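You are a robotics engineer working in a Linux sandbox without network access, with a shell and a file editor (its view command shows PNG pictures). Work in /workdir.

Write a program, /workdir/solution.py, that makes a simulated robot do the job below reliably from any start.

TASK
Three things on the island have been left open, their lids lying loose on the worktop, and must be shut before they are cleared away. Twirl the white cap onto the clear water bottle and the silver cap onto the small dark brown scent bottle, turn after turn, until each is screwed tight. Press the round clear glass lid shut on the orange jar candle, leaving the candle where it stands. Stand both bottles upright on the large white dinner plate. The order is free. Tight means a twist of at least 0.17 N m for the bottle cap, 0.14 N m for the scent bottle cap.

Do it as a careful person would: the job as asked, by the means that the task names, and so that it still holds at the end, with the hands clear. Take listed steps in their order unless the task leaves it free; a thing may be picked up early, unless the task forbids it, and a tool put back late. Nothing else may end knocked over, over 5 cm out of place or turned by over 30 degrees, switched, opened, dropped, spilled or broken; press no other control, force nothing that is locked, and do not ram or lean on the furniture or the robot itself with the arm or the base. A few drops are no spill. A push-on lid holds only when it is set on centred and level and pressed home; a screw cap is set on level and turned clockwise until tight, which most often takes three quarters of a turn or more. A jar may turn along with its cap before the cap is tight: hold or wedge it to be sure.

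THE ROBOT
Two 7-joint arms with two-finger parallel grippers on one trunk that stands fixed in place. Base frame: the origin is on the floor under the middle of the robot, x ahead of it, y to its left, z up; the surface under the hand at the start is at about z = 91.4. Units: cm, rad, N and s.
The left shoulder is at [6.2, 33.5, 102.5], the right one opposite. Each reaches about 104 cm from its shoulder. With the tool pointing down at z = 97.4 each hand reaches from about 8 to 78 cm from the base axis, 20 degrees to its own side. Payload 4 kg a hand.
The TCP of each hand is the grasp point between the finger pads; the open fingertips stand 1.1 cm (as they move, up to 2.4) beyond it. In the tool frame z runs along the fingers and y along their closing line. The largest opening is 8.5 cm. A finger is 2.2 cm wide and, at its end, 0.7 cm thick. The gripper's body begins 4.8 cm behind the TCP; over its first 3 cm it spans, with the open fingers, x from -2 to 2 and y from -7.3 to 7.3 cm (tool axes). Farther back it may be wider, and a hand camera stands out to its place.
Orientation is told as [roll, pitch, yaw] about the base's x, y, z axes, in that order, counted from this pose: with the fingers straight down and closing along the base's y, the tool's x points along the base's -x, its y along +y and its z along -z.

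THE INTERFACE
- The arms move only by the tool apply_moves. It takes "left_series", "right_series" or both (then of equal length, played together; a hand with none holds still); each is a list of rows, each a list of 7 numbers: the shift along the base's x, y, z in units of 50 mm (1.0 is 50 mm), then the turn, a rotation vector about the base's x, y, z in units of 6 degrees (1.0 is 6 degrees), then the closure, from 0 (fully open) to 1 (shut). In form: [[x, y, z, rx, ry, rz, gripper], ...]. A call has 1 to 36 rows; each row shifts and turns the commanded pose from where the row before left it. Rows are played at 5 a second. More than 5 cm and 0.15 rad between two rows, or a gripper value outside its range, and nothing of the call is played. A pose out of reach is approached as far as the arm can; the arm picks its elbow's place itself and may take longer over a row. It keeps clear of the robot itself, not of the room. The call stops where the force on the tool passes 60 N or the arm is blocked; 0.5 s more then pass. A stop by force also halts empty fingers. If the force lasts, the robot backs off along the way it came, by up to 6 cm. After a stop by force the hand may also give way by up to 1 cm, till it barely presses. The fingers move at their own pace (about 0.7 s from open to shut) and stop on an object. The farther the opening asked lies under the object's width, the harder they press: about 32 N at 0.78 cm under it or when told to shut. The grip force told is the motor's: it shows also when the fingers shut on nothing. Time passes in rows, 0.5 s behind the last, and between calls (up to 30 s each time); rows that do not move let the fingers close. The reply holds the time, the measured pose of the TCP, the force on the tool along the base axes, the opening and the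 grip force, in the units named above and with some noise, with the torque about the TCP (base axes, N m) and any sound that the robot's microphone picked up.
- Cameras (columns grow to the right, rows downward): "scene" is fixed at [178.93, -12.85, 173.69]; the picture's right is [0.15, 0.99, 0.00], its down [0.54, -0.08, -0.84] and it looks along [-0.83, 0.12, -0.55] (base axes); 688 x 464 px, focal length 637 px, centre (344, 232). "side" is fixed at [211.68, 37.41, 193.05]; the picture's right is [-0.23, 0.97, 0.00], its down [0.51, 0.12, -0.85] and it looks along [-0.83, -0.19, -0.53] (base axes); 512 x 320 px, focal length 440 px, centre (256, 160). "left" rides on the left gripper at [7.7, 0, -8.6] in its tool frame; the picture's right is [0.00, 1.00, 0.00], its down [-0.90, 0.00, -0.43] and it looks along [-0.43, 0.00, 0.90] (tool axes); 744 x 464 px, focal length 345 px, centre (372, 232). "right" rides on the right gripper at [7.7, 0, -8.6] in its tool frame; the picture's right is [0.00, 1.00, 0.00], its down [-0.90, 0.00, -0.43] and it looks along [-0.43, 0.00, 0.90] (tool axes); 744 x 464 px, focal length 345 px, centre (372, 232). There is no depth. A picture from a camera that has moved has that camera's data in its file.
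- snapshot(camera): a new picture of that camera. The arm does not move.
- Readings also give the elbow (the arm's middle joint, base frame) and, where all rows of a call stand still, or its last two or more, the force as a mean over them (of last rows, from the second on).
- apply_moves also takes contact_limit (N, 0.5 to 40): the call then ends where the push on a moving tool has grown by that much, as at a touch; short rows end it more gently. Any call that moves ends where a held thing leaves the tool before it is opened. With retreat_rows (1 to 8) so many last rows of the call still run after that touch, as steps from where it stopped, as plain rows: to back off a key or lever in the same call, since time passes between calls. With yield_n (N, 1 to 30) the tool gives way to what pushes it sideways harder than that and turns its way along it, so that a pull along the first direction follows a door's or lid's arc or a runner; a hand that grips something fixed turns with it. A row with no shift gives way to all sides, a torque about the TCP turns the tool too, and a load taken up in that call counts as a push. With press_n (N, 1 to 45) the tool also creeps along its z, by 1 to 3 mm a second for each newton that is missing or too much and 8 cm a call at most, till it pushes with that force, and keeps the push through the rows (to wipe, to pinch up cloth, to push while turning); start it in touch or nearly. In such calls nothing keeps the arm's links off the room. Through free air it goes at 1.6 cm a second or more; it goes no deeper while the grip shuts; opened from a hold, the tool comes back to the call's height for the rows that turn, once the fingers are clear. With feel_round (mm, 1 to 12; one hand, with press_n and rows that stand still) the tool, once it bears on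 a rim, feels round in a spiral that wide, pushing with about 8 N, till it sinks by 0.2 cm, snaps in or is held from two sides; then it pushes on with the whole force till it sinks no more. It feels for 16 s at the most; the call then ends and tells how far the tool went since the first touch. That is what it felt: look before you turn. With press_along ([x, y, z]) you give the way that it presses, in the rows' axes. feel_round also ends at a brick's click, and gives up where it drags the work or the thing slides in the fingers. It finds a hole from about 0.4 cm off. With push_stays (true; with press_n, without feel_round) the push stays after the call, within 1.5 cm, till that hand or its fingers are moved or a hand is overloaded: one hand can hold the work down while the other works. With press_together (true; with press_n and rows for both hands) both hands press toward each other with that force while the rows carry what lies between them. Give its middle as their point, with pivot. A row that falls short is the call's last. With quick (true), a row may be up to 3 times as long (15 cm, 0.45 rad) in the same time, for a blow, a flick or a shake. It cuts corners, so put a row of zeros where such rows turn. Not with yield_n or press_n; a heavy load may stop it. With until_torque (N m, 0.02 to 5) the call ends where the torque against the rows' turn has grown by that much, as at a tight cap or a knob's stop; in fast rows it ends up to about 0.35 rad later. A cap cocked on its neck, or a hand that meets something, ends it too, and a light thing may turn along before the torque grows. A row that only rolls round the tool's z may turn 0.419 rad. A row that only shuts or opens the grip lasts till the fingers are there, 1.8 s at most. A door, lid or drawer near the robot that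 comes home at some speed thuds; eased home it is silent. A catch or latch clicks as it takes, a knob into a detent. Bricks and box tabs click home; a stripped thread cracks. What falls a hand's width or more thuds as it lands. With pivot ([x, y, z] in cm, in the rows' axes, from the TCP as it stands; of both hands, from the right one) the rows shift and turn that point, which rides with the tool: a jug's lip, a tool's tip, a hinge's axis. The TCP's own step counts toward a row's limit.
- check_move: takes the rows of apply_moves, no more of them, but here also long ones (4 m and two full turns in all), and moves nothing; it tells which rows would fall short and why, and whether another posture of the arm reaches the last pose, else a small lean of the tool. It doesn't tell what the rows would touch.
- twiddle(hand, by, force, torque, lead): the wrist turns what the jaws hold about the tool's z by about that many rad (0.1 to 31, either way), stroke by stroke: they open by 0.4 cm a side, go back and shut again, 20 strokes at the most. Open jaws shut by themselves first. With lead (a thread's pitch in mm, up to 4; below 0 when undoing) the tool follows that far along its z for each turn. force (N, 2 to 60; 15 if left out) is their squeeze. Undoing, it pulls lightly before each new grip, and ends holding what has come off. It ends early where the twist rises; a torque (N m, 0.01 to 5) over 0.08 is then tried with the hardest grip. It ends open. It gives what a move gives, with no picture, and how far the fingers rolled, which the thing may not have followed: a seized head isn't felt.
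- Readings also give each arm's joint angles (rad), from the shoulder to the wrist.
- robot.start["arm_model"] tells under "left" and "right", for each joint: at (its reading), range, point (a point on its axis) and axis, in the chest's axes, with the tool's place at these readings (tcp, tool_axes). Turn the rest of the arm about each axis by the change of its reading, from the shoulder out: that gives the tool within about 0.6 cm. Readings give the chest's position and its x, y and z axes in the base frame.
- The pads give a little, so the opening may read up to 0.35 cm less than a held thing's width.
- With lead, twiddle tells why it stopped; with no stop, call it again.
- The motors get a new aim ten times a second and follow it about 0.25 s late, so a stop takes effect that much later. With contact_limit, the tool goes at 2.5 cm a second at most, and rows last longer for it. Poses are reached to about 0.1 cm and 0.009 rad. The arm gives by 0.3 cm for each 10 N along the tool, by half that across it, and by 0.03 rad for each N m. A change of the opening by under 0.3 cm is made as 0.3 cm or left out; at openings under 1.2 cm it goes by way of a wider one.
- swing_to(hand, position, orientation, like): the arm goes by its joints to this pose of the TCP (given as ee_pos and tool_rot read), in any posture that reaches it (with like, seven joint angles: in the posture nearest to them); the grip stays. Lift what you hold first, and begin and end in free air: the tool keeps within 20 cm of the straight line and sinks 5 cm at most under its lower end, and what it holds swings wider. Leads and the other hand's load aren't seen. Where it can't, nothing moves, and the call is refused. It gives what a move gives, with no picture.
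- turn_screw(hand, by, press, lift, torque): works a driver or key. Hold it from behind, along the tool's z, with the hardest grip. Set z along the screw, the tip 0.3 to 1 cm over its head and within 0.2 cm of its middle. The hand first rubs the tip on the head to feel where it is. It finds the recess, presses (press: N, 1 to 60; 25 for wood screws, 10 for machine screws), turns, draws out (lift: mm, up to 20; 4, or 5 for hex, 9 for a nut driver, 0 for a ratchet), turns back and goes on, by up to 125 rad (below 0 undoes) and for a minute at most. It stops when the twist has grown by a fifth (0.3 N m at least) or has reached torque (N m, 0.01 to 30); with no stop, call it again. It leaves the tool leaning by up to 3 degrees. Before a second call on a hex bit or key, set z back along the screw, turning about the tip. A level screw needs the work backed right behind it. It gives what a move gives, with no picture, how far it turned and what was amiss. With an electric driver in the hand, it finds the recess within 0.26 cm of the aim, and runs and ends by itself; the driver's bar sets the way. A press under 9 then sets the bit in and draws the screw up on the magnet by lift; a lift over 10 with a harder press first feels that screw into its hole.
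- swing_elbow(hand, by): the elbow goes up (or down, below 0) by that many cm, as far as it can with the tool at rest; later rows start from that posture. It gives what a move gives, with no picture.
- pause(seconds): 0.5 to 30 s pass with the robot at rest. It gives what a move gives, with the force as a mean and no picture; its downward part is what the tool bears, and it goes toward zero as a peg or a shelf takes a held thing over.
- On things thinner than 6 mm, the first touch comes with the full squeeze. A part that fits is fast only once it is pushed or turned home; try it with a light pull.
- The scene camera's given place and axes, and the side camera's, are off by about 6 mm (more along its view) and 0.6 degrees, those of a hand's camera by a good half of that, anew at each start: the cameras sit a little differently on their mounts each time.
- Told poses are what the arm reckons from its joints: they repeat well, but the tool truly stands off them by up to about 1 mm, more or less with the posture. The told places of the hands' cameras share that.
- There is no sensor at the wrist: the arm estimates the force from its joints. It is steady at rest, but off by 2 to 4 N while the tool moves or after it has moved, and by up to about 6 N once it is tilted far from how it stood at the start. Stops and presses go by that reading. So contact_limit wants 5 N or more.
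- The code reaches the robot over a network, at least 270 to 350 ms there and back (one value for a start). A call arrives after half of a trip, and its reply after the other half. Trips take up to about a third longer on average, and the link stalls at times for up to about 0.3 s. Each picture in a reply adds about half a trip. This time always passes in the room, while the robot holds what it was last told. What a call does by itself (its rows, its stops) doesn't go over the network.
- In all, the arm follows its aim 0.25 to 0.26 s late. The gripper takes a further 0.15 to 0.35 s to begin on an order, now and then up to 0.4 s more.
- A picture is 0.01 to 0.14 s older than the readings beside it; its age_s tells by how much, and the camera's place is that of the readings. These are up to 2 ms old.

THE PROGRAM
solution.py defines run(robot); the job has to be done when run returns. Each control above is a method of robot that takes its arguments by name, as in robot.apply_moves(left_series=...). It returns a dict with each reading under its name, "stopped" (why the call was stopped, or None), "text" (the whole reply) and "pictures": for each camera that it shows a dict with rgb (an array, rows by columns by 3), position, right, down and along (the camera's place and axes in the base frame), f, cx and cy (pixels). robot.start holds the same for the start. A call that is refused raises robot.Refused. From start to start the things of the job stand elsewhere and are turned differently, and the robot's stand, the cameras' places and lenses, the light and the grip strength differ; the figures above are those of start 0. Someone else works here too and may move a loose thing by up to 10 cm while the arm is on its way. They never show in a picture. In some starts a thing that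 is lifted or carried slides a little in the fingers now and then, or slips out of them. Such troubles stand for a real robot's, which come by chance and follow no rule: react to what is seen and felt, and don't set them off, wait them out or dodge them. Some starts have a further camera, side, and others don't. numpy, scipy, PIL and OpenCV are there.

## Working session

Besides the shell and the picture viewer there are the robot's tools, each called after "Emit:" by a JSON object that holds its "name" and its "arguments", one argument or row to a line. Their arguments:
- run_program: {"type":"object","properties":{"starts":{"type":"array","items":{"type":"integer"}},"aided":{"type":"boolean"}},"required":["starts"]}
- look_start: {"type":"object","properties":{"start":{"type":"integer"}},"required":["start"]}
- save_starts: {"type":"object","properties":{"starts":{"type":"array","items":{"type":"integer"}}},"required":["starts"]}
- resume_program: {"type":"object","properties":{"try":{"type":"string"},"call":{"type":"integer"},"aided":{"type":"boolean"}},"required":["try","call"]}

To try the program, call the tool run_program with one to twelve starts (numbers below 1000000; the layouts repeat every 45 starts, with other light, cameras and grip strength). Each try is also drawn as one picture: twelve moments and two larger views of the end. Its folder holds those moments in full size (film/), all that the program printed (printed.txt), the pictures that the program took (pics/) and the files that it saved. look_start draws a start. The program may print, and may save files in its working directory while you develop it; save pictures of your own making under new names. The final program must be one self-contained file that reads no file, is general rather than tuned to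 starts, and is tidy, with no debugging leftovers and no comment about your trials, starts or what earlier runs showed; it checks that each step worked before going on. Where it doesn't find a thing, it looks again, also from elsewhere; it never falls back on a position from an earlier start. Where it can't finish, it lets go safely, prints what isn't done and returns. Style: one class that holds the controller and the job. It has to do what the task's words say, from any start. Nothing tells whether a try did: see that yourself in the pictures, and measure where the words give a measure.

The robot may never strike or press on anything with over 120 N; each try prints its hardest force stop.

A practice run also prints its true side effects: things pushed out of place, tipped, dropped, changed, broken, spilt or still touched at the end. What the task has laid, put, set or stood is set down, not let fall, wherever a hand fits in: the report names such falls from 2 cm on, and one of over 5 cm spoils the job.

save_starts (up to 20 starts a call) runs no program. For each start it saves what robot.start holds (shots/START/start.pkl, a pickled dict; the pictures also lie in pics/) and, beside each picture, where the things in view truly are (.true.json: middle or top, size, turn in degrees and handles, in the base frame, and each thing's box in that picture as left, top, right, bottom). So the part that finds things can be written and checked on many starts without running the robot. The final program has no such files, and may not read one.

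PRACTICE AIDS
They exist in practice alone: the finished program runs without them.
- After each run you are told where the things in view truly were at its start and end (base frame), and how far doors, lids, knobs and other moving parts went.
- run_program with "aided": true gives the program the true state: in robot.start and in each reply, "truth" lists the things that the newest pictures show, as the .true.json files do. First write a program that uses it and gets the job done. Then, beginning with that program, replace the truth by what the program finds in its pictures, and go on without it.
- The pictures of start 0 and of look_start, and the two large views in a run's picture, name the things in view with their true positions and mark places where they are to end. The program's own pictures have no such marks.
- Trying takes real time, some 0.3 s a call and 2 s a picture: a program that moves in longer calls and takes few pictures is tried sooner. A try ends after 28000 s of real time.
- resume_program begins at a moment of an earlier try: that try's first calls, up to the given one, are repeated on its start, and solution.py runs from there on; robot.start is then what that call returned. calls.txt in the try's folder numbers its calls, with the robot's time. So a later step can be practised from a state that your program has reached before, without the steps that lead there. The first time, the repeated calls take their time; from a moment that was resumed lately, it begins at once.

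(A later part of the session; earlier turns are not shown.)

```bash
cd /workdir && cat src/d_plan.py
```

```text
    # ---------------------------------------------------------------- planning

    @contextmanager
    def supposing(self, name, foot, yaw=None, wary=False):
        """Plan for a while as if the thing stood there; wary plans keep wider margins."""
        before = self.place[name], self.yaw, self.wary
        self.place[name], self.yaw, self.wary = foot, self.yaw if yaw is None else yaw, wary
        try:
            yield
        finally:
            self.place[name], self.yaw, self.wary = before

    def on_plate(self, name):
        """Whether the bottle was set down, and stands level on the plate's floor."""
        level_stand = name in self.stood and name not in self.lean
        return level_stand and apart(self.place[name], self.place[PLATE]) < FLOOR_RADIUS - 2.0

    def free_spots(self, name, room):
        """Free places on the stretch of worktop that the things span, the nearest to this thing first."""
        low, high = self.area.min_bound, self.area.max_bound
        grid = np.mgrid[low[0]:high[0]:4.0, low[1]:high[1]:4.0].reshape(2, -1).T
        grid = np.vstack([self.place[name][:2], grid])
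        grid = grid[self.area.find_simplex(grid) >= 0]
        columns = self.columns((name,))
        gaps = np.linalg.norm(grid[:, None] - columns[:, :2], axis=2) - columns[:, 2]
        grid = grid[gaps.min(axis=1) > SIZE[name].radius + room]
        grid = grid[np.argsort(np.linalg.norm(grid - self.place[name][:2], axis=1))]
        return [np.array([x, y, WORKTOP]) for x, y in grid]

    def load_balls(self, name, pose):
        """Balls, in the tool's frame, round a thing that the hand grips at pose; a bottle may slide down."""
        (radius, height), foot = SIZE[name], self.place[name]
        lowest = 0.5 - SLIDE_ALLOWANCE * (name in BOTTLES)
        balls = [(*(foot + (radius - 0.5) * level(a) + z * UP), 0.5)
                 for a in np.arange(12) * np.pi / 6 for z in {lowest, 0.5}]
        balls = np.array(balls + [(*(foot + z * UP), radius) for z in np.arange(radius, height - 1, 3.0)])
        balls[:, :3] = (balls[:, :3] - pose.p) @ pose.R
        return balls

    def plan_carry(self, name, grip, goal, lift, beside=None):
        """Legs that lift a gripped thing so high over the worktop and bring it over or up to goal."""
        hand, start = grip.hand, grip.way[-1]
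        load = [self.load_balls(name, start)]
        lifted = shifted(start, max(WORKTOP + lift - self.place[name][2], 0) * UP)
        over = Pose(np.array([*goal.p[:2], max(lifted.p[2], goal.p[2])]), goal.R)
        balls = np.vstack([self.hand_balls(grip.width), *load])
        room = min(0.8, self.gap(self.carried(balls, [lifted]), (name,)) - 0.1)
        if room < 0 or self.gap(self.carried(balls, [over]), (name,)) < min(room, 0.5):
            return None
        angles = self.trace(hand, [start, lifted], grip.width, self.place, 0.0, grip.angles, beside=beside)
        if angles is None or self.posture(hand, over) is None:
            return None
        across = level(heading_of(over.p - lifted.p) + np.pi / 2)
        turn = turn_between(start.R, goal.R)
        for swerve, share in itertools.product((0, -8, 8, -16, 16, -24, 24), (0.5, 0.0, 1.0)):
            via = Pose((lifted.p + over.p) / 2 + swerve * across, spin(turn * share) @ start.R)
            if swerve and self.area.find_simplex(via.p[:2]) < 0:
                continue
            way = [lifted, via, over]
            if self.trace(hand, way, grip.width, (name,), min(room, 0.5), angles, load, beside) is not None:
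                return way
        return None

    def grip_pose(self, name, foot, R):
        """The pose that grips a thing; on a cap the fingertips are just above its lower edge."""
        if name in BOTTLES:
            height = (BOTTLES[name].top if R[2, 2] < -0.7 else BOTTLES[name].side)[0]
            return Pose(foot + height * self.lean.get(name, UPRIGHT) @ UP, R)
        slant = np.hypot(R[0, 2], R[1, 2])
        return Pose(foot + (0.2 + 1.1 * slant) * UP - fingertip(2 * SIZE[name].radius) * R[:, 2], R)

    @staticmethod
    def gape(name, width):
        """The opening with which the fingers come to a thing and leave it."""
        return min(width + (3.0 if name in BOTTLES else 1.8), FULL_OPENING)

    def plan_approach(self, hand, name, pose, width, room, beside=None):
        """Legs from flying height to a gripping pose, which also serve to leave it, and the joints there."""
        if name not in BOTTLES or pose.R[2, 2] < -0.7:
            steps = [-(7.0 if name == SCENT else 3.5) * pose.R[:, 2]]
        else:
            steps = [-back * level(heading_of(pose.R[:, 2])) + 1.5 * UP for back in (8.0, 4.0)]
        without = (name, PLATE) if apart(pose.p, self.place[PLATE]) < 8 else (name,)
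        for step in steps if self.posture(hand, pose) is not None else ():
            ready = shifted(pose, step)
            if self.gap(self.carried(self.hand_balls(self.gape(name, width)), [ready, pose]), without) >= room:
                way = [self.aloft(hand, ready), ready, pose]
                angles = self.trace(hand, way, self.gape(name, width), without, room, beside=beside)
                if angles is not None:
                    return way, angles
        return None

    def plan_grips(self, hand, name, pitch, beside=None):
        """Ways to take a bottle or a cap with the fingers at this pitch, the best first."""
        foot = self.place[name]
        bearing = self.bearing(hand, foot)
        if name in BOTTLES:
            width = (BOTTLES[name].side if pitch == SIDEWAYS else BOTTLES[name].top)[1]
        else:
            width = 2 * SIZE[name].radius
        options = [(bearing + turn, width) for turn in (fan(120, 12) if pitch == SIDEWAYS else fan(160, 20))]
        if name == SCENT:
            options = [(self.yaw, width), (self.yaw + np.pi, width)]
            options += [(self.yaw + side * np.pi / 2, SCENT_LENGTH) for side in (-1, 1) if pitch == SIDEWAYS]
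            options.sort(key=lambda option: abs(wrap(option[0] - bearing)) + 0.3 * option[1])
        for room in (2.0, 0.8):
            for heading, width in list(options):
                pose = self.grip_pose(name, foot, frame(heading, pitch))
                found = self.plan_approach(hand, name, pose, width, room, beside)
                if found:
                    options.remove((heading, width))
                    yield Grip(hand, *found, heading, width)

    def plan_move(self, name, targets, grips=None, lifts=LIFTS, beside=None):
        """A grip, and the lowest legs that carry the thing to above one of the targets (foot, yaw or None)."""
        if grips is None:
            pitches = (SIDEWAYS, DOWNWARD) if name in BOTTLES else (DOWNWARD, np.radians(72), np.radians(55))
            grips = [grip for pitch, hand in itertools.product(pitches, OTHER)
                     for grip in itertools.islice(self.plan_grips(hand, name, pitch), 2)]
        goals = []
        for (foot, yaw), grip in itertools.product(targets, grips):
            if self.reach(grip.hand, foot) > max(EASY_REACH, self.reach(OTHER[grip.hand], foot)):
                continue
            start = grip.way[-1]
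            radial = wrap(self.bearing(grip.hand, foot) - grip.heading)
            for aside in fan(90, 18) if yaw is None else wrap(yaw - self.yaw - radial, np.pi) + fan(180, 180):
                turn = spin((radial + aside) * UP)
                goal = Pose(foot + turn @ (start.p - self.place[name]), turn @ start.R)
                angles = self.posture(grip.hand, goal)
                if angles is not None:
                    strain = abs(aside) + np.linalg.norm(goal.p - start.p) / 20 + max(0.9 - angles[3], 0)
                    goals.append((strain + 0.5 * (start.R[2, 2] < -0.7) + 0.3 * (grip.width == SCENT_LENGTH), grip, goal))
        goals.sort(key=lambda option: option[0])
        goals = list(itertools.islice(((grip, goal) for _, grip, goal in goals
                                       if self.plan_approach(grip.hand, name, goal, grip.width, 0.6, beside)), 12))
        for lift, (grip, goal) in itertools.product(lifts, goals):
            way = self.plan_carry(name, grip, goal, lift, beside)
            if way:
                return grip, way, goal
        return None

    def stations(self, name, suits):
        """Free places (foot, yaw or None) for a bottle at which suits() holds with something to spare."""
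        for foot in self.free_spots(name, 4.5):
            yaws = [self.bearing(hand, foot) + turn for turn in fan(35, 35) for hand in OTHER]
            for yaw in yaws if name == SCENT else [None]:
                with self.supposing(name, foot, yaw, wary=True):
                    good = suits()
                if good:
                    yield foot, yaw

    def plan_shift(self, name, suits):
        """A move of a bottle to a nearby station, and a low one if there is any."""
        stations, targets = self.stations(name, suits), []
        while len(targets) < 40 and (more := list(itertools.islice(stations, 5))):
            targets += more
            plan = self.plan_move(name, more, lifts=LIFTS[:2])
            if plan:
                return plan
        return self.plan_move(name, targets)

    def twirl_pose(self, hand, name, neck):
        """The pose in which the held cap just meets the neck."""
        return self.grip_pose(BOTTLES[name].cap, neck, frame(self.bearing(hand, neck), DOWNWARD))

    def plan_capping(self, name):
        """A side grip on the bottle, where it stands, and the other hand's way to fetch the cap and twirl it."""
        cap = BOTTLES[name].cap
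        sweep = np.array([(*(radius * level(a) + z * UP), size) for a in np.arange(12) * np.pi / 6
                          for radius, z, size in ((7.2, -9.6, 2.6), (3.5, -3.0, 2.0))])
        for capper in self.nearest_first(cap):
            on = self.twirl_pose(capper, name, self.place[name] + SIZE[name].height * UP)
            way = [shifted(on, 6 * UP), shifted(on, -1.5 * UP)]
            if self.trace(capper, way, 4.0, (name,), 1.5, load=[sweep]) is None:
                continue
            for hold in itertools.islice(self.plan_grips(OTHER[capper], name, SIDEWAYS), 2):
                arm = self.body(hold.hand, hold.angles, hold.width)
                if self.trace(capper, way, 4.0, (name,), 1.5, beside=arm[:10]) is not None:
                    fetch = self.plan_fetch(capper, name, arm)
                    if fetch:
                        return hold, fetch
        return None

    def plan_fetch(self, hand, name, arm):
        """A grip on the bottle's cap, and legs that carry it to where the hand's camera sees the neck."""
        cap = BOTTLES[name].cap
        on = self.twirl_pose(hand, name, self.place[name] + SIZE[name].height * UP)
        watch = shifted(on, 3.0 * UP - 3.0 * on.R[:, 0])
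        for grip in itertools.islice(self.plan_grips(hand, cap, DOWNWARD, arm), 2):
            for lift in LIFTS:
                way = self.plan_carry(cap, grip, watch, lift, arm)
                if way:
                    return grip, [*way, watch]
        return None

    def plan_plating(self, name, grips=None):
        """A move onto the plate: the first bottle goes to its far side, the second across from it."""
        centre = self.place[PLATE] + PLATE_FLOOR * UP
        there = [self.place[other] for other in BOTTLES if other != name and self.on_plate(other)]
        if there:
            sides = heading_of(centre - there[0]) + fan(12, 12)
            feet = [there[0] + (BOTTLES[WATER].slot + BOTTLES[SCENT].slot) * level(side) for side in sides]
        else:
            feet = [centre + BOTTLES[name].slot * level(self.bearing(LEFT, centre) + side) for side in fan(15, 15)]
        return self.plan_move(name, [(np.array([*foot[:2], centre[2]]), None) for foot in feet], grips)

    @staticmethod
    def finger_pose(tip, heading, pitch, roll, opening):
        """The pose, with one finger above the other, that has the inner edge of the lower one's end at tip."""
        R = frame(heading, pitch, roll)
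        return Pose(tip - R @ [0, np.sign(roll) * opening / 2, fingertip(opening)], R)

    def scoop_legs(self, foot, heading, roll):
        """Down before the lid, in under its rim, up with the rim until it lies flat on the finger."""
        stages = ((8.0, 4.0, 33), (6.5, 0.75, 33), (3.7, 0.75, 33), (2.7, 2.2, 18))
        return [self.finger_pose(foot - before * level(heading) + height * UP, heading, np.radians(pitch), roll,
                                 SCOOP_OPENING) for before, height, pitch in stages]

    def lid_pose(self, foot, heading, roll):
        """The pose that holds the lid level with its underside at foot."""
        tip = foot - (PLUG_RADIUS + 0.33) * level(heading) + PLUG_HEIGHT * UP
        return self.finger_pose(tip, heading, 0.0, roll, RIM_THICKNESS)

    def plan_lid(self, hand):
        """The scoop's heading and roll, and legs that carry the lid from there to above the jar."""
        foot, mouth = self.place[LID], self.place[CANDLE] + SIZE[CANDLE].height * UP
        for room, turn, roll in itertools.product((2.0, 0.7), fan(105, 15), (np.pi / 2, -np.pi / 2)):
            heading = self.bearing(hand, foot) + turn
            scoop = self.scoop_legs(foot, heading, roll)
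            raised = foot + 1.5 * level(heading) + LIFTS[1] * UP
            way = [self.aloft(hand, scoop[0]), *scoop, self.lid_pose(raised, heading, roll)]
            if self.gap(np.array([[*(foot + 2.5 * level(heading) + UP), SIZE[LID].radius]]), (LID,)) < 0.5:
                continue
            angles = self.trace(hand, way, SCOOP_OPENING, (LID,), room)
            for final in self.bearing(hand, mouth) + fan(105, 15) if angles is not None else ():
                on, over = (self.lid_pose(mouth + z * UP, final, roll) for z in (-0.4, 2.5))
                out = shifted(on, -3.0 * level(final))
                if self.trace(hand, [over, on, out, shifted(out, 6 * UP)], 1.7, (LID, CANDLE), room) is None:
                    continue
                with self.supposing(LID, raised):
                    for lift in (LIFTS[1], 13.8, LIFTS[-1]):
                        carry = self.plan_carry(LID, Grip(hand, way, angles, heading, RIM_THICKNESS), over, lift)
                        if carry:
                            return heading, roll, [way[-1], *carry, over]
        return None

    def plan_press(self, hand):
        """Legs that bring the shut fingers' lower edge onto the middle of the lid on the jar."""
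        top = self.place[LID] + SIZE[LID].height * UP
        for pitch, turn in itertools.product(np.radians((80, 65, 50, 40, 30, 22, 15)), fan(90, 15)):
            R = frame(self.bearing(hand, top) + turn, pitch)
            touch = Pose(top - R @ [-1.1, 0, fingertip(0.0)], R)
            ready = shifted(touch, 6 * UP)
            angles = self.posture(hand, ready)
            if angles is not None and angles[3] > 0.5:
                way = [self.aloft(hand, ready), ready, touch]
                if self.trace(hand, way, 0.0, (LID, CANDLE), 1.5) is not None:
                    return way
        return None
```

```bash
cd /workdir && cat src/a_head.py src/a_sight.py
```

```text
"""Shut the two bottles and the jar candle, and stand the bottles on the plate.

One hand holds a bottle from the side, where it stands, while the other twirls its cap on from
above. The glass lid is wider than the jaws, so it is scooped up and pinched by its rim. Things are
found by fitting their known outlines to the pictures. Units: cm, rad, N.
"""
import itertools
from collections import namedtuple
from contextlib import contextmanager, suppress

import cv2
import numpy as np
from scipy.optimize import least_squares
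from scipy.spatial import Delaunay
from scipy.spatial.transform import Rotation

LEFT, RIGHT = "left", "right"
OTHER = {LEFT: RIGHT, RIGHT: LEFT}
UP = np.array([0.0, 0.0, 1.0])
UPRIGHT, TOOL_DOWN = np.eye(3), np.diag([-1.0, 1.0, -1.0])
ALL_YAWS = np.arange(10) * np.pi / 10
WORKTOP = 91.4
FLIGHT_Z = WORKTOP + 33.0
FULL_OPENING = 8.53
EASY_REACH = 96.0
SIDEWAYS, DOWNWARD = np.radians(11), np.pi / 2

WATER, SCENT, CANDLE, PLATE = "water bottle", "scent bottle", "jar candle", "dinner plate"
WHITE_CAP, SILVER_CAP, LID = "white cap", "silver cap", "glass lid"

Pose = namedtuple("Pose", "p R")
# way: legs from flying height to the gripping pose; angles: the arm's joints at their end.
Grip = namedtuple("Grip", "hand way angles heading width")
# offset: from the TCP to the middle of the thing's underside, in the tool's frame.
Load = namedtuple("Load", "name width offset")
Shot = namedtuple("Shot", "camera picture tool opening")
View = namedtuple("View", "place axes focal centre edges")
Match = namedtuple("Match", "score foot yaw")
Size = namedtuple("Size", "radius height")
SIZE = {
    WATER: Size(3.3, 18.3), SCENT: Size(3.7, 12.4), CANDLE: Size(5.05, 11.3), PLATE: Size(13.4, 2.5),
    WHITE_CAP: Size(1.58, 1.2), SILVER_CAP: Size(1.35, 1.6), LID: Size(5.05, 2.15),
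}

# What the things look like: convex solids, each given by rings of (height, radius).
SOLIDS = {
    WATER: [[(0.1, 2.6), (1.2, 3.25), (12.6, 3.25), (13.6, 3.05), (15.0, 2.55), (16.0, 2.0), (16.8, 1.3)],
            [(8.9, 3.25)], [(12.5, 3.25)], [(18.3, 1.3)]],
    SCENT: [[(0.0, 3.25), (0.7, 3.55), (8.8, 3.55), (9.9, 2.95), (10.7, 1.9)], [(10.7, 0.98), (12.6, 0.95)]],
    CANDLE: [[(0.0, 4.6), (0.6, 5.05), (9.0, 4.95), (11.3, 4.5)], [(2.95, 4.65)], [(11.3, 4.47)]],
    PLATE: [[(2.55, 13.45)], [(0.7, 7.65)]],
    WHITE_CAP: [[(0.0, 1.58), (1.2, 1.58)], [(1.24, 1.54)]],
    SILVER_CAP: [[(0.0, 1.35), (1.55, 1.35)], [(1.63, 1.3)]],
    LID: [[(1.3, 5.03), (2.05, 5.04)], [(1.9, 2.94)]],
}
SCENT_ASPECT, SCENT_SQUARENESS = 0.62, 3.3
# The agreement with a picture's edges that the outline of a thing in plain sight has.
CLARITY = {WATER: 0.26, SCENT: 0.4, CANDLE: 0.38, PLATE: 0.38, WHITE_CAP: 0.4, SILVER_CAP: 0.36, LID: 0.33}
# Where a hand looks from, at first and when something is missing: x, y to its own side, z, heading, pitch.
LOOKOUTS = ([(42, 18, 134, -14, 62), (68, 12, 131, -14, 45)],
            [(34, 8, 128, -40, 72), (52, 30, 129, 10, 55), (62, -8, 129, -35, 48), (82, 18, 127, -10, 32)])

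# side, top: the TCP's height and the bottle's width in a grip from there; seat: how far the cap
# sinks over the neck before it is turned; tight: the twist that the cap needs, in N m; slot: how far
# from the plate's middle the bottle is to stand.
Bottle = namedtuple("Bottle", "cap side top seat tight slot")
BOTTLES = {
    WATER: Bottle(WHITE_CAP, (6.7, 5.75), (19.0, 2.75), 0.65, 0.17, 4.4),
    SCENT: Bottle(SILVER_CAP, (5.5, 4.45), (8.7, 4.45), 1.05, 0.14, 3.5),
}
SCENT_LENGTH = 7.1
LIGHT_SQUEEZE = 15.5
THREAD_LEAD_MM, TWIST_MARGIN, LEAST_TWIRL = 3.0, 0.15, 2.5
PLATE_FLOOR, FLOOR_RADIUS = 0.6, 7.65
LIFTS = (2.5, 6.7, 10.5, 17.0, 24.0)
SLIDE_ALLOWANCE = 3.3
SCOOP_OPENING, RIM_THICKNESS = 3.2, 1.05
PLUG_RADIUS, PLUG_HEIGHT = 3.9, 1.1


class Setback(Exception):
    """A step did not work out; the job looks again and takes the step anew."""


def level(heading):
    return np.array([np.cos(heading), np.sin(heading), 0.0])


def frame(heading, pitch, roll=0.0):
    """Tool axes with the fingers along heading, pitch below level; at roll 0 the camera is on top."""
    z = level(heading) * np.cos(pitch) - UP * np.sin(pitch)
    x = level(heading) * np.sin(pitch) + UP * np.cos(pitch)
    return np.column_stack([x, level(heading - np.pi / 2), z]) @ spin(UP * roll)


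def spin(vector):
    return cv2.Rodrigues(np.asarray(vector, float))[0]


def turn_between(a, b):
    return Rotation.from_matrix(b @ a.T).as_rotvec()


def wrap(angle, period=2 * np.pi):
    return (angle + period / 2) % period - period / 2


def fan(most, step):
    """Angles to either side, up to so many degrees, the smallest first."""
    return np.radians(sorted(range(-most, most + 1, step), key=abs))


def spiral(radius, count):
    """Points spread evenly over a level disc, from its middle outward."""
    return [radius * np.sqrt(k / count) * level(2.4 * k) for k in range(count)]


def heading_of(vector):
    return np.arctan2(vector[1], vector[0])


def apart(a, b):
    return np.hypot(a[0] - b[0], a[1] - b[1])


def shifted(pose, by):
    return Pose(pose.p + by, pose.R)


def legs(poses, step, turn_step):
    """The poses along straight legs through the given ones, without the first."""
    way = []
    for a, b in zip(poses, poses[1:]):
        shift, turn = b.p - a.p, turn_between(a.R, b.R)
        count = int(max(np.linalg.norm(shift) / step, np.linalg.norm(turn) / turn_step)) + 1
        way += [Pose(a.p + shift * t, spin(turn * t) @ a.R) for t in np.arange(1, count + 1) / count]
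    return way


def fingertip(opening):
    """How far the fingertips stand beyond the TCP; the fingers swing on 5.75 cm links."""
    return np.sqrt(5.75 ** 2 - (opening / 2 - 0.57) ** 2) - 3.3


def view_of(picture, mount):
    """A picture's camera, set right by the shift and turn of its mount."""
    axes = np.array([picture["right"], picture["down"], picture["along"]])
    centre = np.array([picture["cx"], picture["cy"]]) - 0.5
    return View(picture["position"] + mount[:3] @ axes, spin(mount[3:]) @ axes, picture["f"], centre, None)


def project(view, points):
    local = (points - view.place) @ view.axes.T
    return view.centre + view.focal * local[..., :2] / np.maximum(local[..., 2:], 0.5)


def on_worktop(view, pixels):
    rays = np.column_stack([(pixels - view.centre) / view.focal, np.ones(len(pixels))]) @ view.axes
    return view.place + rays * (WORKTOP - view.place[2]) / rays[:, 2:]


def sample(image, pixels):
    return cv2.remap(image, pixels.astype(np.float32), None, cv2.INTER_LINEAR)


def edge_maps(rgb):
    """For a picture and its halvings: each edge as a vector at twice its angle, and a 1 for what is in sight."""
    maps, image = [], np.log(cv2.GaussianBlur(rgb.astype(np.float32), None, 0.7) + 12)
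    for _ in range(4):
        gx, gy = cv2.Scharr(image, -1, 1, 0), cv2.Scharr(image, -1, 0, 1)
        xx, yy, xy = (gx * gx).sum(axis=2), (gy * gy).sum(axis=2), (gx * gy).sum(axis=2)
        size = np.sqrt(xx + yy) + 1e-6
        weight = 1 / (size * (size + 3 * np.median(size)))
        maps.append(np.dstack([(xx - yy) * weight, 2 * xy * weight, np.ones_like(weight)]))
        image = cv2.pyrDown(image)
    return maps


def masked(view, solids):
    """The view without what these convex solids hide."""
    maps = [edges.copy() for edges in view.edges]
    for solid, (halvings, edges) in itertools.product(solids, enumerate(maps)):
        corners = cv2.convexHull((project(view, solid) / 2 ** halvings).round().astype(np.int32))
        cv2.fillConvexPoly(edges, corners, (0, 0, 0))
    return view._replace(edges=maps)


def outline(view, solids, count=40):
    """Points along the outlines of convex solids in this view, and the edge vectors to be expected there."""
    points, angles = [], []
    for solid in solids:
        pixels = project(view, solid)
        hull = cv2.convexHull(pixels.astype(np.float32), returnPoints=False).ravel()
        hull = np.r_[hull, hull[0]]
        sides = np.diff(pixels[hull], axis=0)
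        length = np.r_[0, np.cumsum(np.hypot(*sides.T) + 1e-6)]
        at = np.interp((np.arange(count) + 0.5) / count * length[-1], length, np.arange(len(hull)))
        side, share = at.astype(int), at[:, None] % 1
        points.append(solid[hull[side]] * (1 - share) + solid[hull[side + 1]] * share)
        angles.append(2 * np.arctan2(sides[side, 0], -sides[side, 1]))
    angles = np.concatenate(angles)
    return np.vstack(points), np.column_stack([np.cos(angles), np.sin(angles)])


def agreement(views, solids, shifts, grain):
    """For each shift of the solids: how well the outlines that are in sight lie on edges of that grain."""
    fit = seen = 0.0
    for view in views:
        points, expected = outline(view, solids)
        pixels_per_cm = view.focal / np.linalg.norm(points.mean(axis=0) - view.place)
        halvings = int(np.clip(np.log2(grain * pixels_per_cm) + 0.5, 0, 3))
        edges = sample(view.edges[halvings], project(view, points + shifts[:, None]) / 2 ** halvings)
        fit = fit + np.einsum("spk,pk->s", edges[..., :2], expected) / len(points)
        seen = seen + edges[..., 2].mean(axis=1)
    return fit / (seen + 0.3 + 0.1 * len(views))


def lattice(reach, step):
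    line = np.arange(-reach, reach + step / 2, step)
    return np.array([(x, y, 0.0) for x in line for y in line])


def speckle_pairs(first, second):
    """Pixels at which two pictures show the same patches of the speckled worktop."""
    step, size, reach = 0.1, 50, 24
    grid = np.moveaxis(np.mgrid[15:105:step, -45:45:step, WORKTOP:WORKTOP + 1], 0, -1)[:, :, 0]
    views = [view_of(picture, np.zeros(6)) for picture in (first, second)]
    grains, plain = [], True
    for picture, view in zip((first, second), views):
        flat = sample(np.log(picture["rgb"].mean(axis=2, dtype=np.float32) + 10), project(view, grid))
        grain = cv2.GaussianBlur(flat, None, 1.0) - cv2.GaussianBlur(flat, None, 3.0)
        plain = plain & (cv2.blur(np.abs(grain), (11, 11)) < 0.03) & (flat > np.log(35))
        grains.append(np.clip(grain, -0.05, 0.05))
    pairs = []
    for row, column in itertools.product(range(reach, len(grid) - size - reach, size), repeat=2):
        patch = np.s_[row:row + size, column:column + size]
        if plain[patch].mean() > 0.95:
            wider = grains[1][row - reach:row + size + reach, column - reach:column + size + reach]
            likeness = cv2.matchTemplate(wider, grains[0][patch], cv2.TM_CCOEFF_NORMED)
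            likeness = cv2.resize(likeness, None, fx=5, fy=5, interpolation=cv2.INTER_CUBIC)
            if likeness.max() > 0.35:
                peak = (np.array(np.unravel_index(likeness.argmax(), likeness.shape)) - 2) / 5 - reach
                middle = grid[row + size // 2, column + size // 2]
                pairs.append((project(views[0], middle), project(views[1], middle + step * np.r_[peak, 0])))
    return np.reshape(pairs, (-1, 2, 2)).transpose(1, 0, 2)


def fit_mount(misfit, shift, turn):
    """The shift and turn of a camera's mount, of about these sizes, that leave the least misfit."""
    sizes, found = np.repeat([shift, turn], 3), np.zeros(6)
    for loss in ("soft_l1", "cauchy"):
        found = least_squares(lambda trial: np.r_[trial, misfit(trial * sizes)], found, loss=loss).x
    return found * sizes
```

```bash
cd /workdir && cat src/b_motion.py
```

```text
class Job:
    """The controller and the job."""

    def __init__(self, robot):
        self.robot = robot
        self.state = robot.start
        self.arms = {hand: self.read_arm(hand) for hand in OTHER}
        self.closure = {LEFT: 0.0, RIGHT: 0.0}
        self.held = {LEFT: None, RIGHT: None}
        self.place, self.lean, self.yaw, self.area = {}, {}, 0.0, None
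        self.mount, self.shut, self.stood = {}, set(), set()
        self.snapped = self.wary = False

    # ---------------------------------------------------------------- model of the arms

    def read_arm(self, hand):
        model = self.robot.start["arm_model"][hand]
        chest, axes = np.array(self.state["chest position"]), np.array(self.state["chest axes"])
        points = np.array(model["point"]) @ axes + chest
        tool = Pose(np.array(model["tcp"]) @ axes + chest, (np.array(model["tool_axes"]) @ axes).T)
        return {
            "at": np.array(model["at"]), "range": np.array(model["range"]), "points": points,
            "axes": np.array(model["axis"]) @ axes, "tool": tool,
            "shoulder": np.array([*points[0, :2], points[1, 2]]),
            "lengths": np.linalg.norm(np.diff([*points[1::2], tool.p], axis=0), axis=1),
        }

    def forward(self, hand, angles):
        """The tool's pose, and each joint's place and axis, at these joint angles."""
        arm = self.arms[hand]
        R, offset, points, axes = np.eye(3), np.zeros(3), [], []
        for point, axis, change in zip(arm["points"], arm["axes"], angles - arm["at"]):
            points.append(R @ point + offset)
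            axes.append(R @ axis)
            R = R @ spin(axis * change)
            offset = points[-1] - R @ point
        return Pose(R @ arm["tool"].p + offset, R @ arm["tool"].R), np.array(points), np.array(axes)

    def within_range(self, hand, angles):
        low, high = self.arms[hand]["range"].T
        spare = np.array([0.1, 0.1, 0.1, 0.05, 0.15, 0.06, 0.15]) + 0.07 * self.wary
        return bool(np.all((angles > low + spare) & (angles < high - spare)) and angles[3] > 0.4 + 0.1 * self.wary)

    def posture(self, hand, pose):
        """Joint angles that give this pose with the elbow up, or None."""
        arm = self.arms[hand]
        upper, fore, tool = arm["lengths"]
        wrist = pose.p - tool * pose.R[:, 2] - arm["shoulder"]
        span = np.linalg.norm(wrist)
        if not upper - fore < span < upper + fore:
            return None
        bend = np.arccos((span ** 2 - upper ** 2 - fore ** 2) / (2 * upper * fore))
        lean = np.arccos(wrist[2] / span) - np.arcsin(fore * np.sin(bend) / span)
        forearm = frame(heading_of(wrist), lean + bend - np.pi / 2)
        a, b, c = Rotation.from_matrix(forearm.T @ pose.R @ spin([1e-6, 0, 0])).as_euler("ZYZ")
        if abs(a) + abs(c) > abs(wrap(a + np.pi)) + abs(wrap(c + np.pi)):
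            a, b, c = wrap(a + np.pi), -b, wrap(c + np.pi)
        side = -np.sign(arm["axes"][0][2])
        angles = np.array([-side * heading_of(wrist), lean, 0.0, bend, side * a, -b, side * c])
        return angles if self.within_range(hand, angles) else None

    def follow(self, hand, angles, goal):
        """The joint angles that the arm takes on a short step to goal: it moves its joints least."""
        for _ in range(8):
            pose, points, axes = self.forward(hand, angles)
            error = np.r_[(goal.p - pose.p) / 50, cv2.Rodrigues(goal.R @ pose.R.T)[0].ravel()]
            if np.linalg.norm(error) < 4e-3:
                return (angles, points) if self.within_range(hand, angles) else (None, None)
            jacobian = np.vstack([np.cross(axes, pose.p - points).T / 50, axes.T])
            angles = angles + jacobian.T @ np.linalg.solve(jacobian @ jacobian.T + 1e-4 * np.eye(6), error)
        return None, None

    @staticmethod
    def hand_balls(opening):
        """Balls (x, y, z, radius in the tool's frame) that fill the gripper, its camera and the wrist."""
        half, tip = opening / 2, fingertip(opening)
        side = [(0, half, tip - 1.0, 1.1), (0, half + 0.6, tip - 3.0, 1.2), (0, half + 1.7, tip - 5.2, 1.5),
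                (0, 4.3 + 0.25 * half, -7.3, 1.8), (6.0, 2.5, -16.5, 2.8)]
        middle = [(7.2, 0, -9.6, 2.6), (0, 0, -9.5, 3.8), (-3.2, 0, -11.2, 2.6), (0, 0, -13.5, 4.2),
                  (0, 0, -18, 4.7), (0, 0, -22, 4.7), (0, 0, -26, 5.2), (0, 0, -31.5, 7.4)]
        return np.array(side + [(x, -y, z, r) for x, y, z, r in side] + middle, float)

    @staticmethod
    def arm_balls(points):
        shoulder, elbow, wrist = points[1::2]
        along = np.linspace(0, 1, 6)[:-1, None]
        centres = np.vstack([shoulder + along * (elbow - shoulder), elbow + along * (wrist - elbow)])
        return np.column_stack([centres, np.full(len(centres), 5.2)])

    @staticmethod
    def carried(balls, poses):
        places, turns = map(np.array, zip(*poses))
        centres = (balls[:, :3] @ turns.transpose(0, 2, 1) + places[:, None]).reshape(-1, 3)
        return np.column_stack([centres, np.tile(balls[:, 3], len(poses))])

    def columns(self, without):
        """Upright cylinders (x, y, radius, top) round the things that stand about, and the trunk."""
        columns = [(*self.state["chest position"][:2], 8.0, np.inf)]
        for name, foot in self.place.items():
            if name not in without:
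                top = foot[2] + SIZE[name].height + (name in self.shut) * (1.2 if name == CANDLE else 0.4)
                columns.append((*foot[:2], SIZE[name].radius, top))
        return np.array(columns)

    def gap(self, balls, without):
        """The least distance from any of the balls to a thing."""
        x, y, radius, top = self.columns(without).T[:, :, None]
        beside = np.hypot(balls[:, 0] - x, balls[:, 1] - y) - radius - 0.5 * self.wary
        return (np.hypot(np.maximum(beside, 0), np.maximum(balls[:, 2] - top, 0)) - balls[:, 3]).min()

    def body(self, hand, angles, opening):
        """Balls round the whole arm at these joint angles; the first ten are its upper arm and forearm."""
        pose, points, _ = self.forward(hand, angles)
        return np.vstack([self.arm_balls(points), self.carried(self.hand_balls(opening), [pose])])

    def trace(self, hand, poses, opening, without=(), room=1.0, angles=None, load=(), beside=None):
        """The joint angles at the end of straight legs through the poses; None if the way is not clear.

        The arm begins at angles, or with its elbow up. load: balls round what the hand holds.
        beside: balls round the other arm, where that is not parked.
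        """
        angles = self.posture(hand, poses[0]) if angles is None else angles
        if angles is None:
            return None
        way = legs(poses, 2.0, 0.12)
        swept = self.carried(np.vstack([self.hand_balls(opening), *load]), way)
        if self.gap(swept, without) < room:
            return None
        links = []
        for pose in way[::-2][::-1]:
            angles, points = self.follow(hand, angles, pose)
            if angles is None or points[3, 2] < WORKTOP + 20:
                return None
            links.append(self.arm_balls(points))
        links = np.vstack(links)
        if self.gap(links, without) < room + 1.5:
            return None
        if beside is not None:
            balls = np.vstack([swept, links])
            if (np.linalg.norm(balls[:, None, :3] - beside[:, :3], axis=2) - beside[:, 3] - balls[:, 3:]).min() < 2.5:
                return None
        return angles

    # ---------------------------------------------------------------- moving

    def call(self, control, **arguments):
        try:
            self.state = getattr(self.robot, control)(**arguments)
        except self.robot.Refused as refusal:
            raise Setback(f"{control} was refused: {refusal}") from refusal
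        self.snapped |= "snap" in self.state["text"].partition("heard")[2]
        return self.state

    def pose(self, hand):
        turn = Rotation.from_euler("xyz", self.state[f"{hand}_tool_rot"]).as_matrix()
        return Pose(np.array(self.state[f"{hand}_ee_pos"]), turn @ TOOL_DOWN)

    def angles(self, hand):
        return np.array(self.state[f"{hand}_joint angles"])

    def opening(self, hand):
        return float(np.clip(self.state[f"{hand}_opening"], 0.0, FULL_OPENING))

    def bearing(self, hand, point):
        return heading_of(point - self.arms[hand]["shoulder"])

    def reach(self, hand, point):
        return apart(point, self.arms[hand]["shoulder"])

    def nearest_first(self, name):
        return sorted(OTHER, key=lambda hand: self.reach(hand, self.place[name]))

    def keep_elbow_up(self, hand, way):
        """Raise the elbow before a way on which it would sink toward the worktop."""
        angles = self.angles(hand)
        for pose in way:
            angles, points = self.follow(hand, angles, pose)
            if angles is None:
                break
            if points[3, 2] < WORKTOP + 17:
                self.call("swing_elbow", hand=hand, by=30.0)
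                break

    def play(self, hand, poses, pace, **options):
        """Move along straight legs at pace cm a row; tell why the move stopped, if it did."""
        way = [self.pose(hand)] + legs([self.pose(hand), *poses], pace, np.clip(0.05 * pace, 0.03, 0.14))
        rows = [[*((b.p - a.p) / 5).tolist(), *(np.degrees(turn_between(a.R, b.R)) / 6).tolist(), self.closure[hand]]
                for a, b in zip(way, way[1:])]
        for first in range(0, len(rows), 36):
            self.keep_elbow_up(hand, way[first + 1:first + 37])
            stopped = self.call("apply_moves", **{f"{hand}_series": rows[first:first + 36]}, **options)["stopped"]
            if stopped:
                return stopped
        return None

    def go(self, hand, *poses, pace=4.0):
        stopped = self.play(hand, poses, pace)
        if not stopped and 0.8 < np.linalg.norm(self.pose(hand).p - poses[-1].p) < 4.0:
            stopped = self.play(hand, poses[-1:], 1.0)
        if stopped or np.linalg.norm(self.pose(hand).p - poses[-1].p) > 1.2:
            raise Setback(f"the {hand} hand did not arrive: {stopped or 'it fell short'}")

    def settle(self, hand, pose, within):
        """Take up what the joints have left over of a move to this pose."""
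        for _ in range(3):
            if np.linalg.norm(self.pose(hand).p - pose.p) > within:
                self.go(hand, pose, pace=1.0)

    def lower(self, hand, by, pace=0.2):
        """Go down by so much at most; tell whether something was touched."""
        stopped = self.play(hand, [shifted(self.pose(hand), -by * UP)], pace, contact_limit=6.0)
        if stopped and ("force" not in stopped or "other arm" in stopped):
            raise Setback(f"the {hand} hand was stopped on its way down: {stopped}")
        return bool(stopped)

    def stand_still(self, hand, rows, **options):
        return self.call("apply_moves", **{f"{hand}_series": [[0.0] * 6 + [self.closure[hand]]] * rows}, **options)

    def set_jaws(self, hand, opening):
        closure = float(np.clip(1 - opening / FULL_OPENING, 0.0, 1.0))
        if abs(closure - self.closure[hand]) > 0.01 or abs(opening - self.opening(hand)) > 0.3:
            self.closure[hand] = closure
            self.stand_still(hand, 1)

    def aloft(self, hand, pose):
        """The pose at flying height over this one; it leans or draws in where the reach asks for that."""
        bearing = self.bearing(hand, pose.p)
        leans = np.radians(range(0, 50, 10)) if pose.R[2, 2] < -0.7 else [0.0]
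        for inward, lean in itertools.product(range(0, 40, 4), leans):
            above = Pose(np.array([*pose.p[:2], max(pose.p[2], FLIGHT_Z)]) - inward * level(bearing),
                         spin(level(bearing - np.pi / 2) * lean) @ pose.R)
            angles = self.posture(hand, above)
            if angles is not None and angles[3] > 0.55:
                return above
        return shifted(pose, max(FLIGHT_Z - pose.p[2], 0) * UP)

    def unwind(self, hand):
        """Roll the hand back the way it came, until the wrist's last joint is at mid-range."""
        now, angles = self.pose(hand), self.angles(hand)
        back = -angles[6] * self.forward(hand, angles)[2][6]
        self.go(hand, *(Pose(now.p, spin(back * share) @ now.R) for share in (0.5, 1.0)), pace=2.5)

    def rise(self, hand):
        now = self.pose(hand)
        if now.p[2] < FLIGHT_Z - 4:
            self.play(hand, [self.aloft(hand, now)], 4.5)
        if self.pose(hand).p[2] < FLIGHT_Z - 8:
            raise Setback(f"the {hand} hand does not come up")

    def fly(self, hand, goal):
        """Go over all things to a pose at flying height, and arrive with the elbow up."""
        self.rise(hand)
        angles = self.posture(hand, goal)
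        if angles is None:
            raise Setback(f"the {hand} hand cannot reach {goal.p.round()}")
        straight = self.trace(hand, [self.pose(hand), goal], FULL_OPENING, room=3.0, angles=self.angles(hand))
        if straight is not None and np.abs(straight - angles).max() < 0.45:
            self.play(hand, [goal], 4.8)
        if np.abs(self.angles(hand) - angles).max() > 0.18 or np.linalg.norm(self.pose(hand).p - goal.p) > 1.0:
            try:
                self.swing(hand, goal, angles)
            except Setback:
                for stop in np.linspace(self.angles(hand), angles, 4)[1:-1]:
                    pose = self.forward(hand, stop)[0]
                    self.swing(hand, shifted(pose, max(FLIGHT_Z - pose.p[2], 0) * UP), stop)
                self.swing(hand, goal, angles)
        if np.linalg.norm(turn_between(self.pose(hand).R, goal.R)) > 0.05:
            self.go(hand, goal)

    def swing(self, hand, goal, angles):
        orientation = Rotation.from_matrix(goal.R @ TOOL_DOWN @ spin([1e-6, 1e-6, 0])).as_euler("xyz")
        reply = self.call("swing_to", hand=hand, position=goal.p.tolist(), orientation=orientation.tolist(),
                          like=angles.tolist())
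        if reply["stopped"]:
            raise Setback(f"the {hand} arm was stopped: {reply['stopped']}")

    def park(self, hand):
        """Take the arm out of the other one's way, beside its own shoulder."""
        shoulder = self.arms[hand]["shoulder"]
        heading = np.sign(shoulder[1]) * np.radians(50)
        spot = np.array([*shoulder[:2], FLIGHT_Z + 4]) + 36 * level(heading)
        if np.linalg.norm(self.pose(hand).p - spot) > 2:
            self.fly(hand, Pose(spot, frame(heading, np.radians(75))))
```

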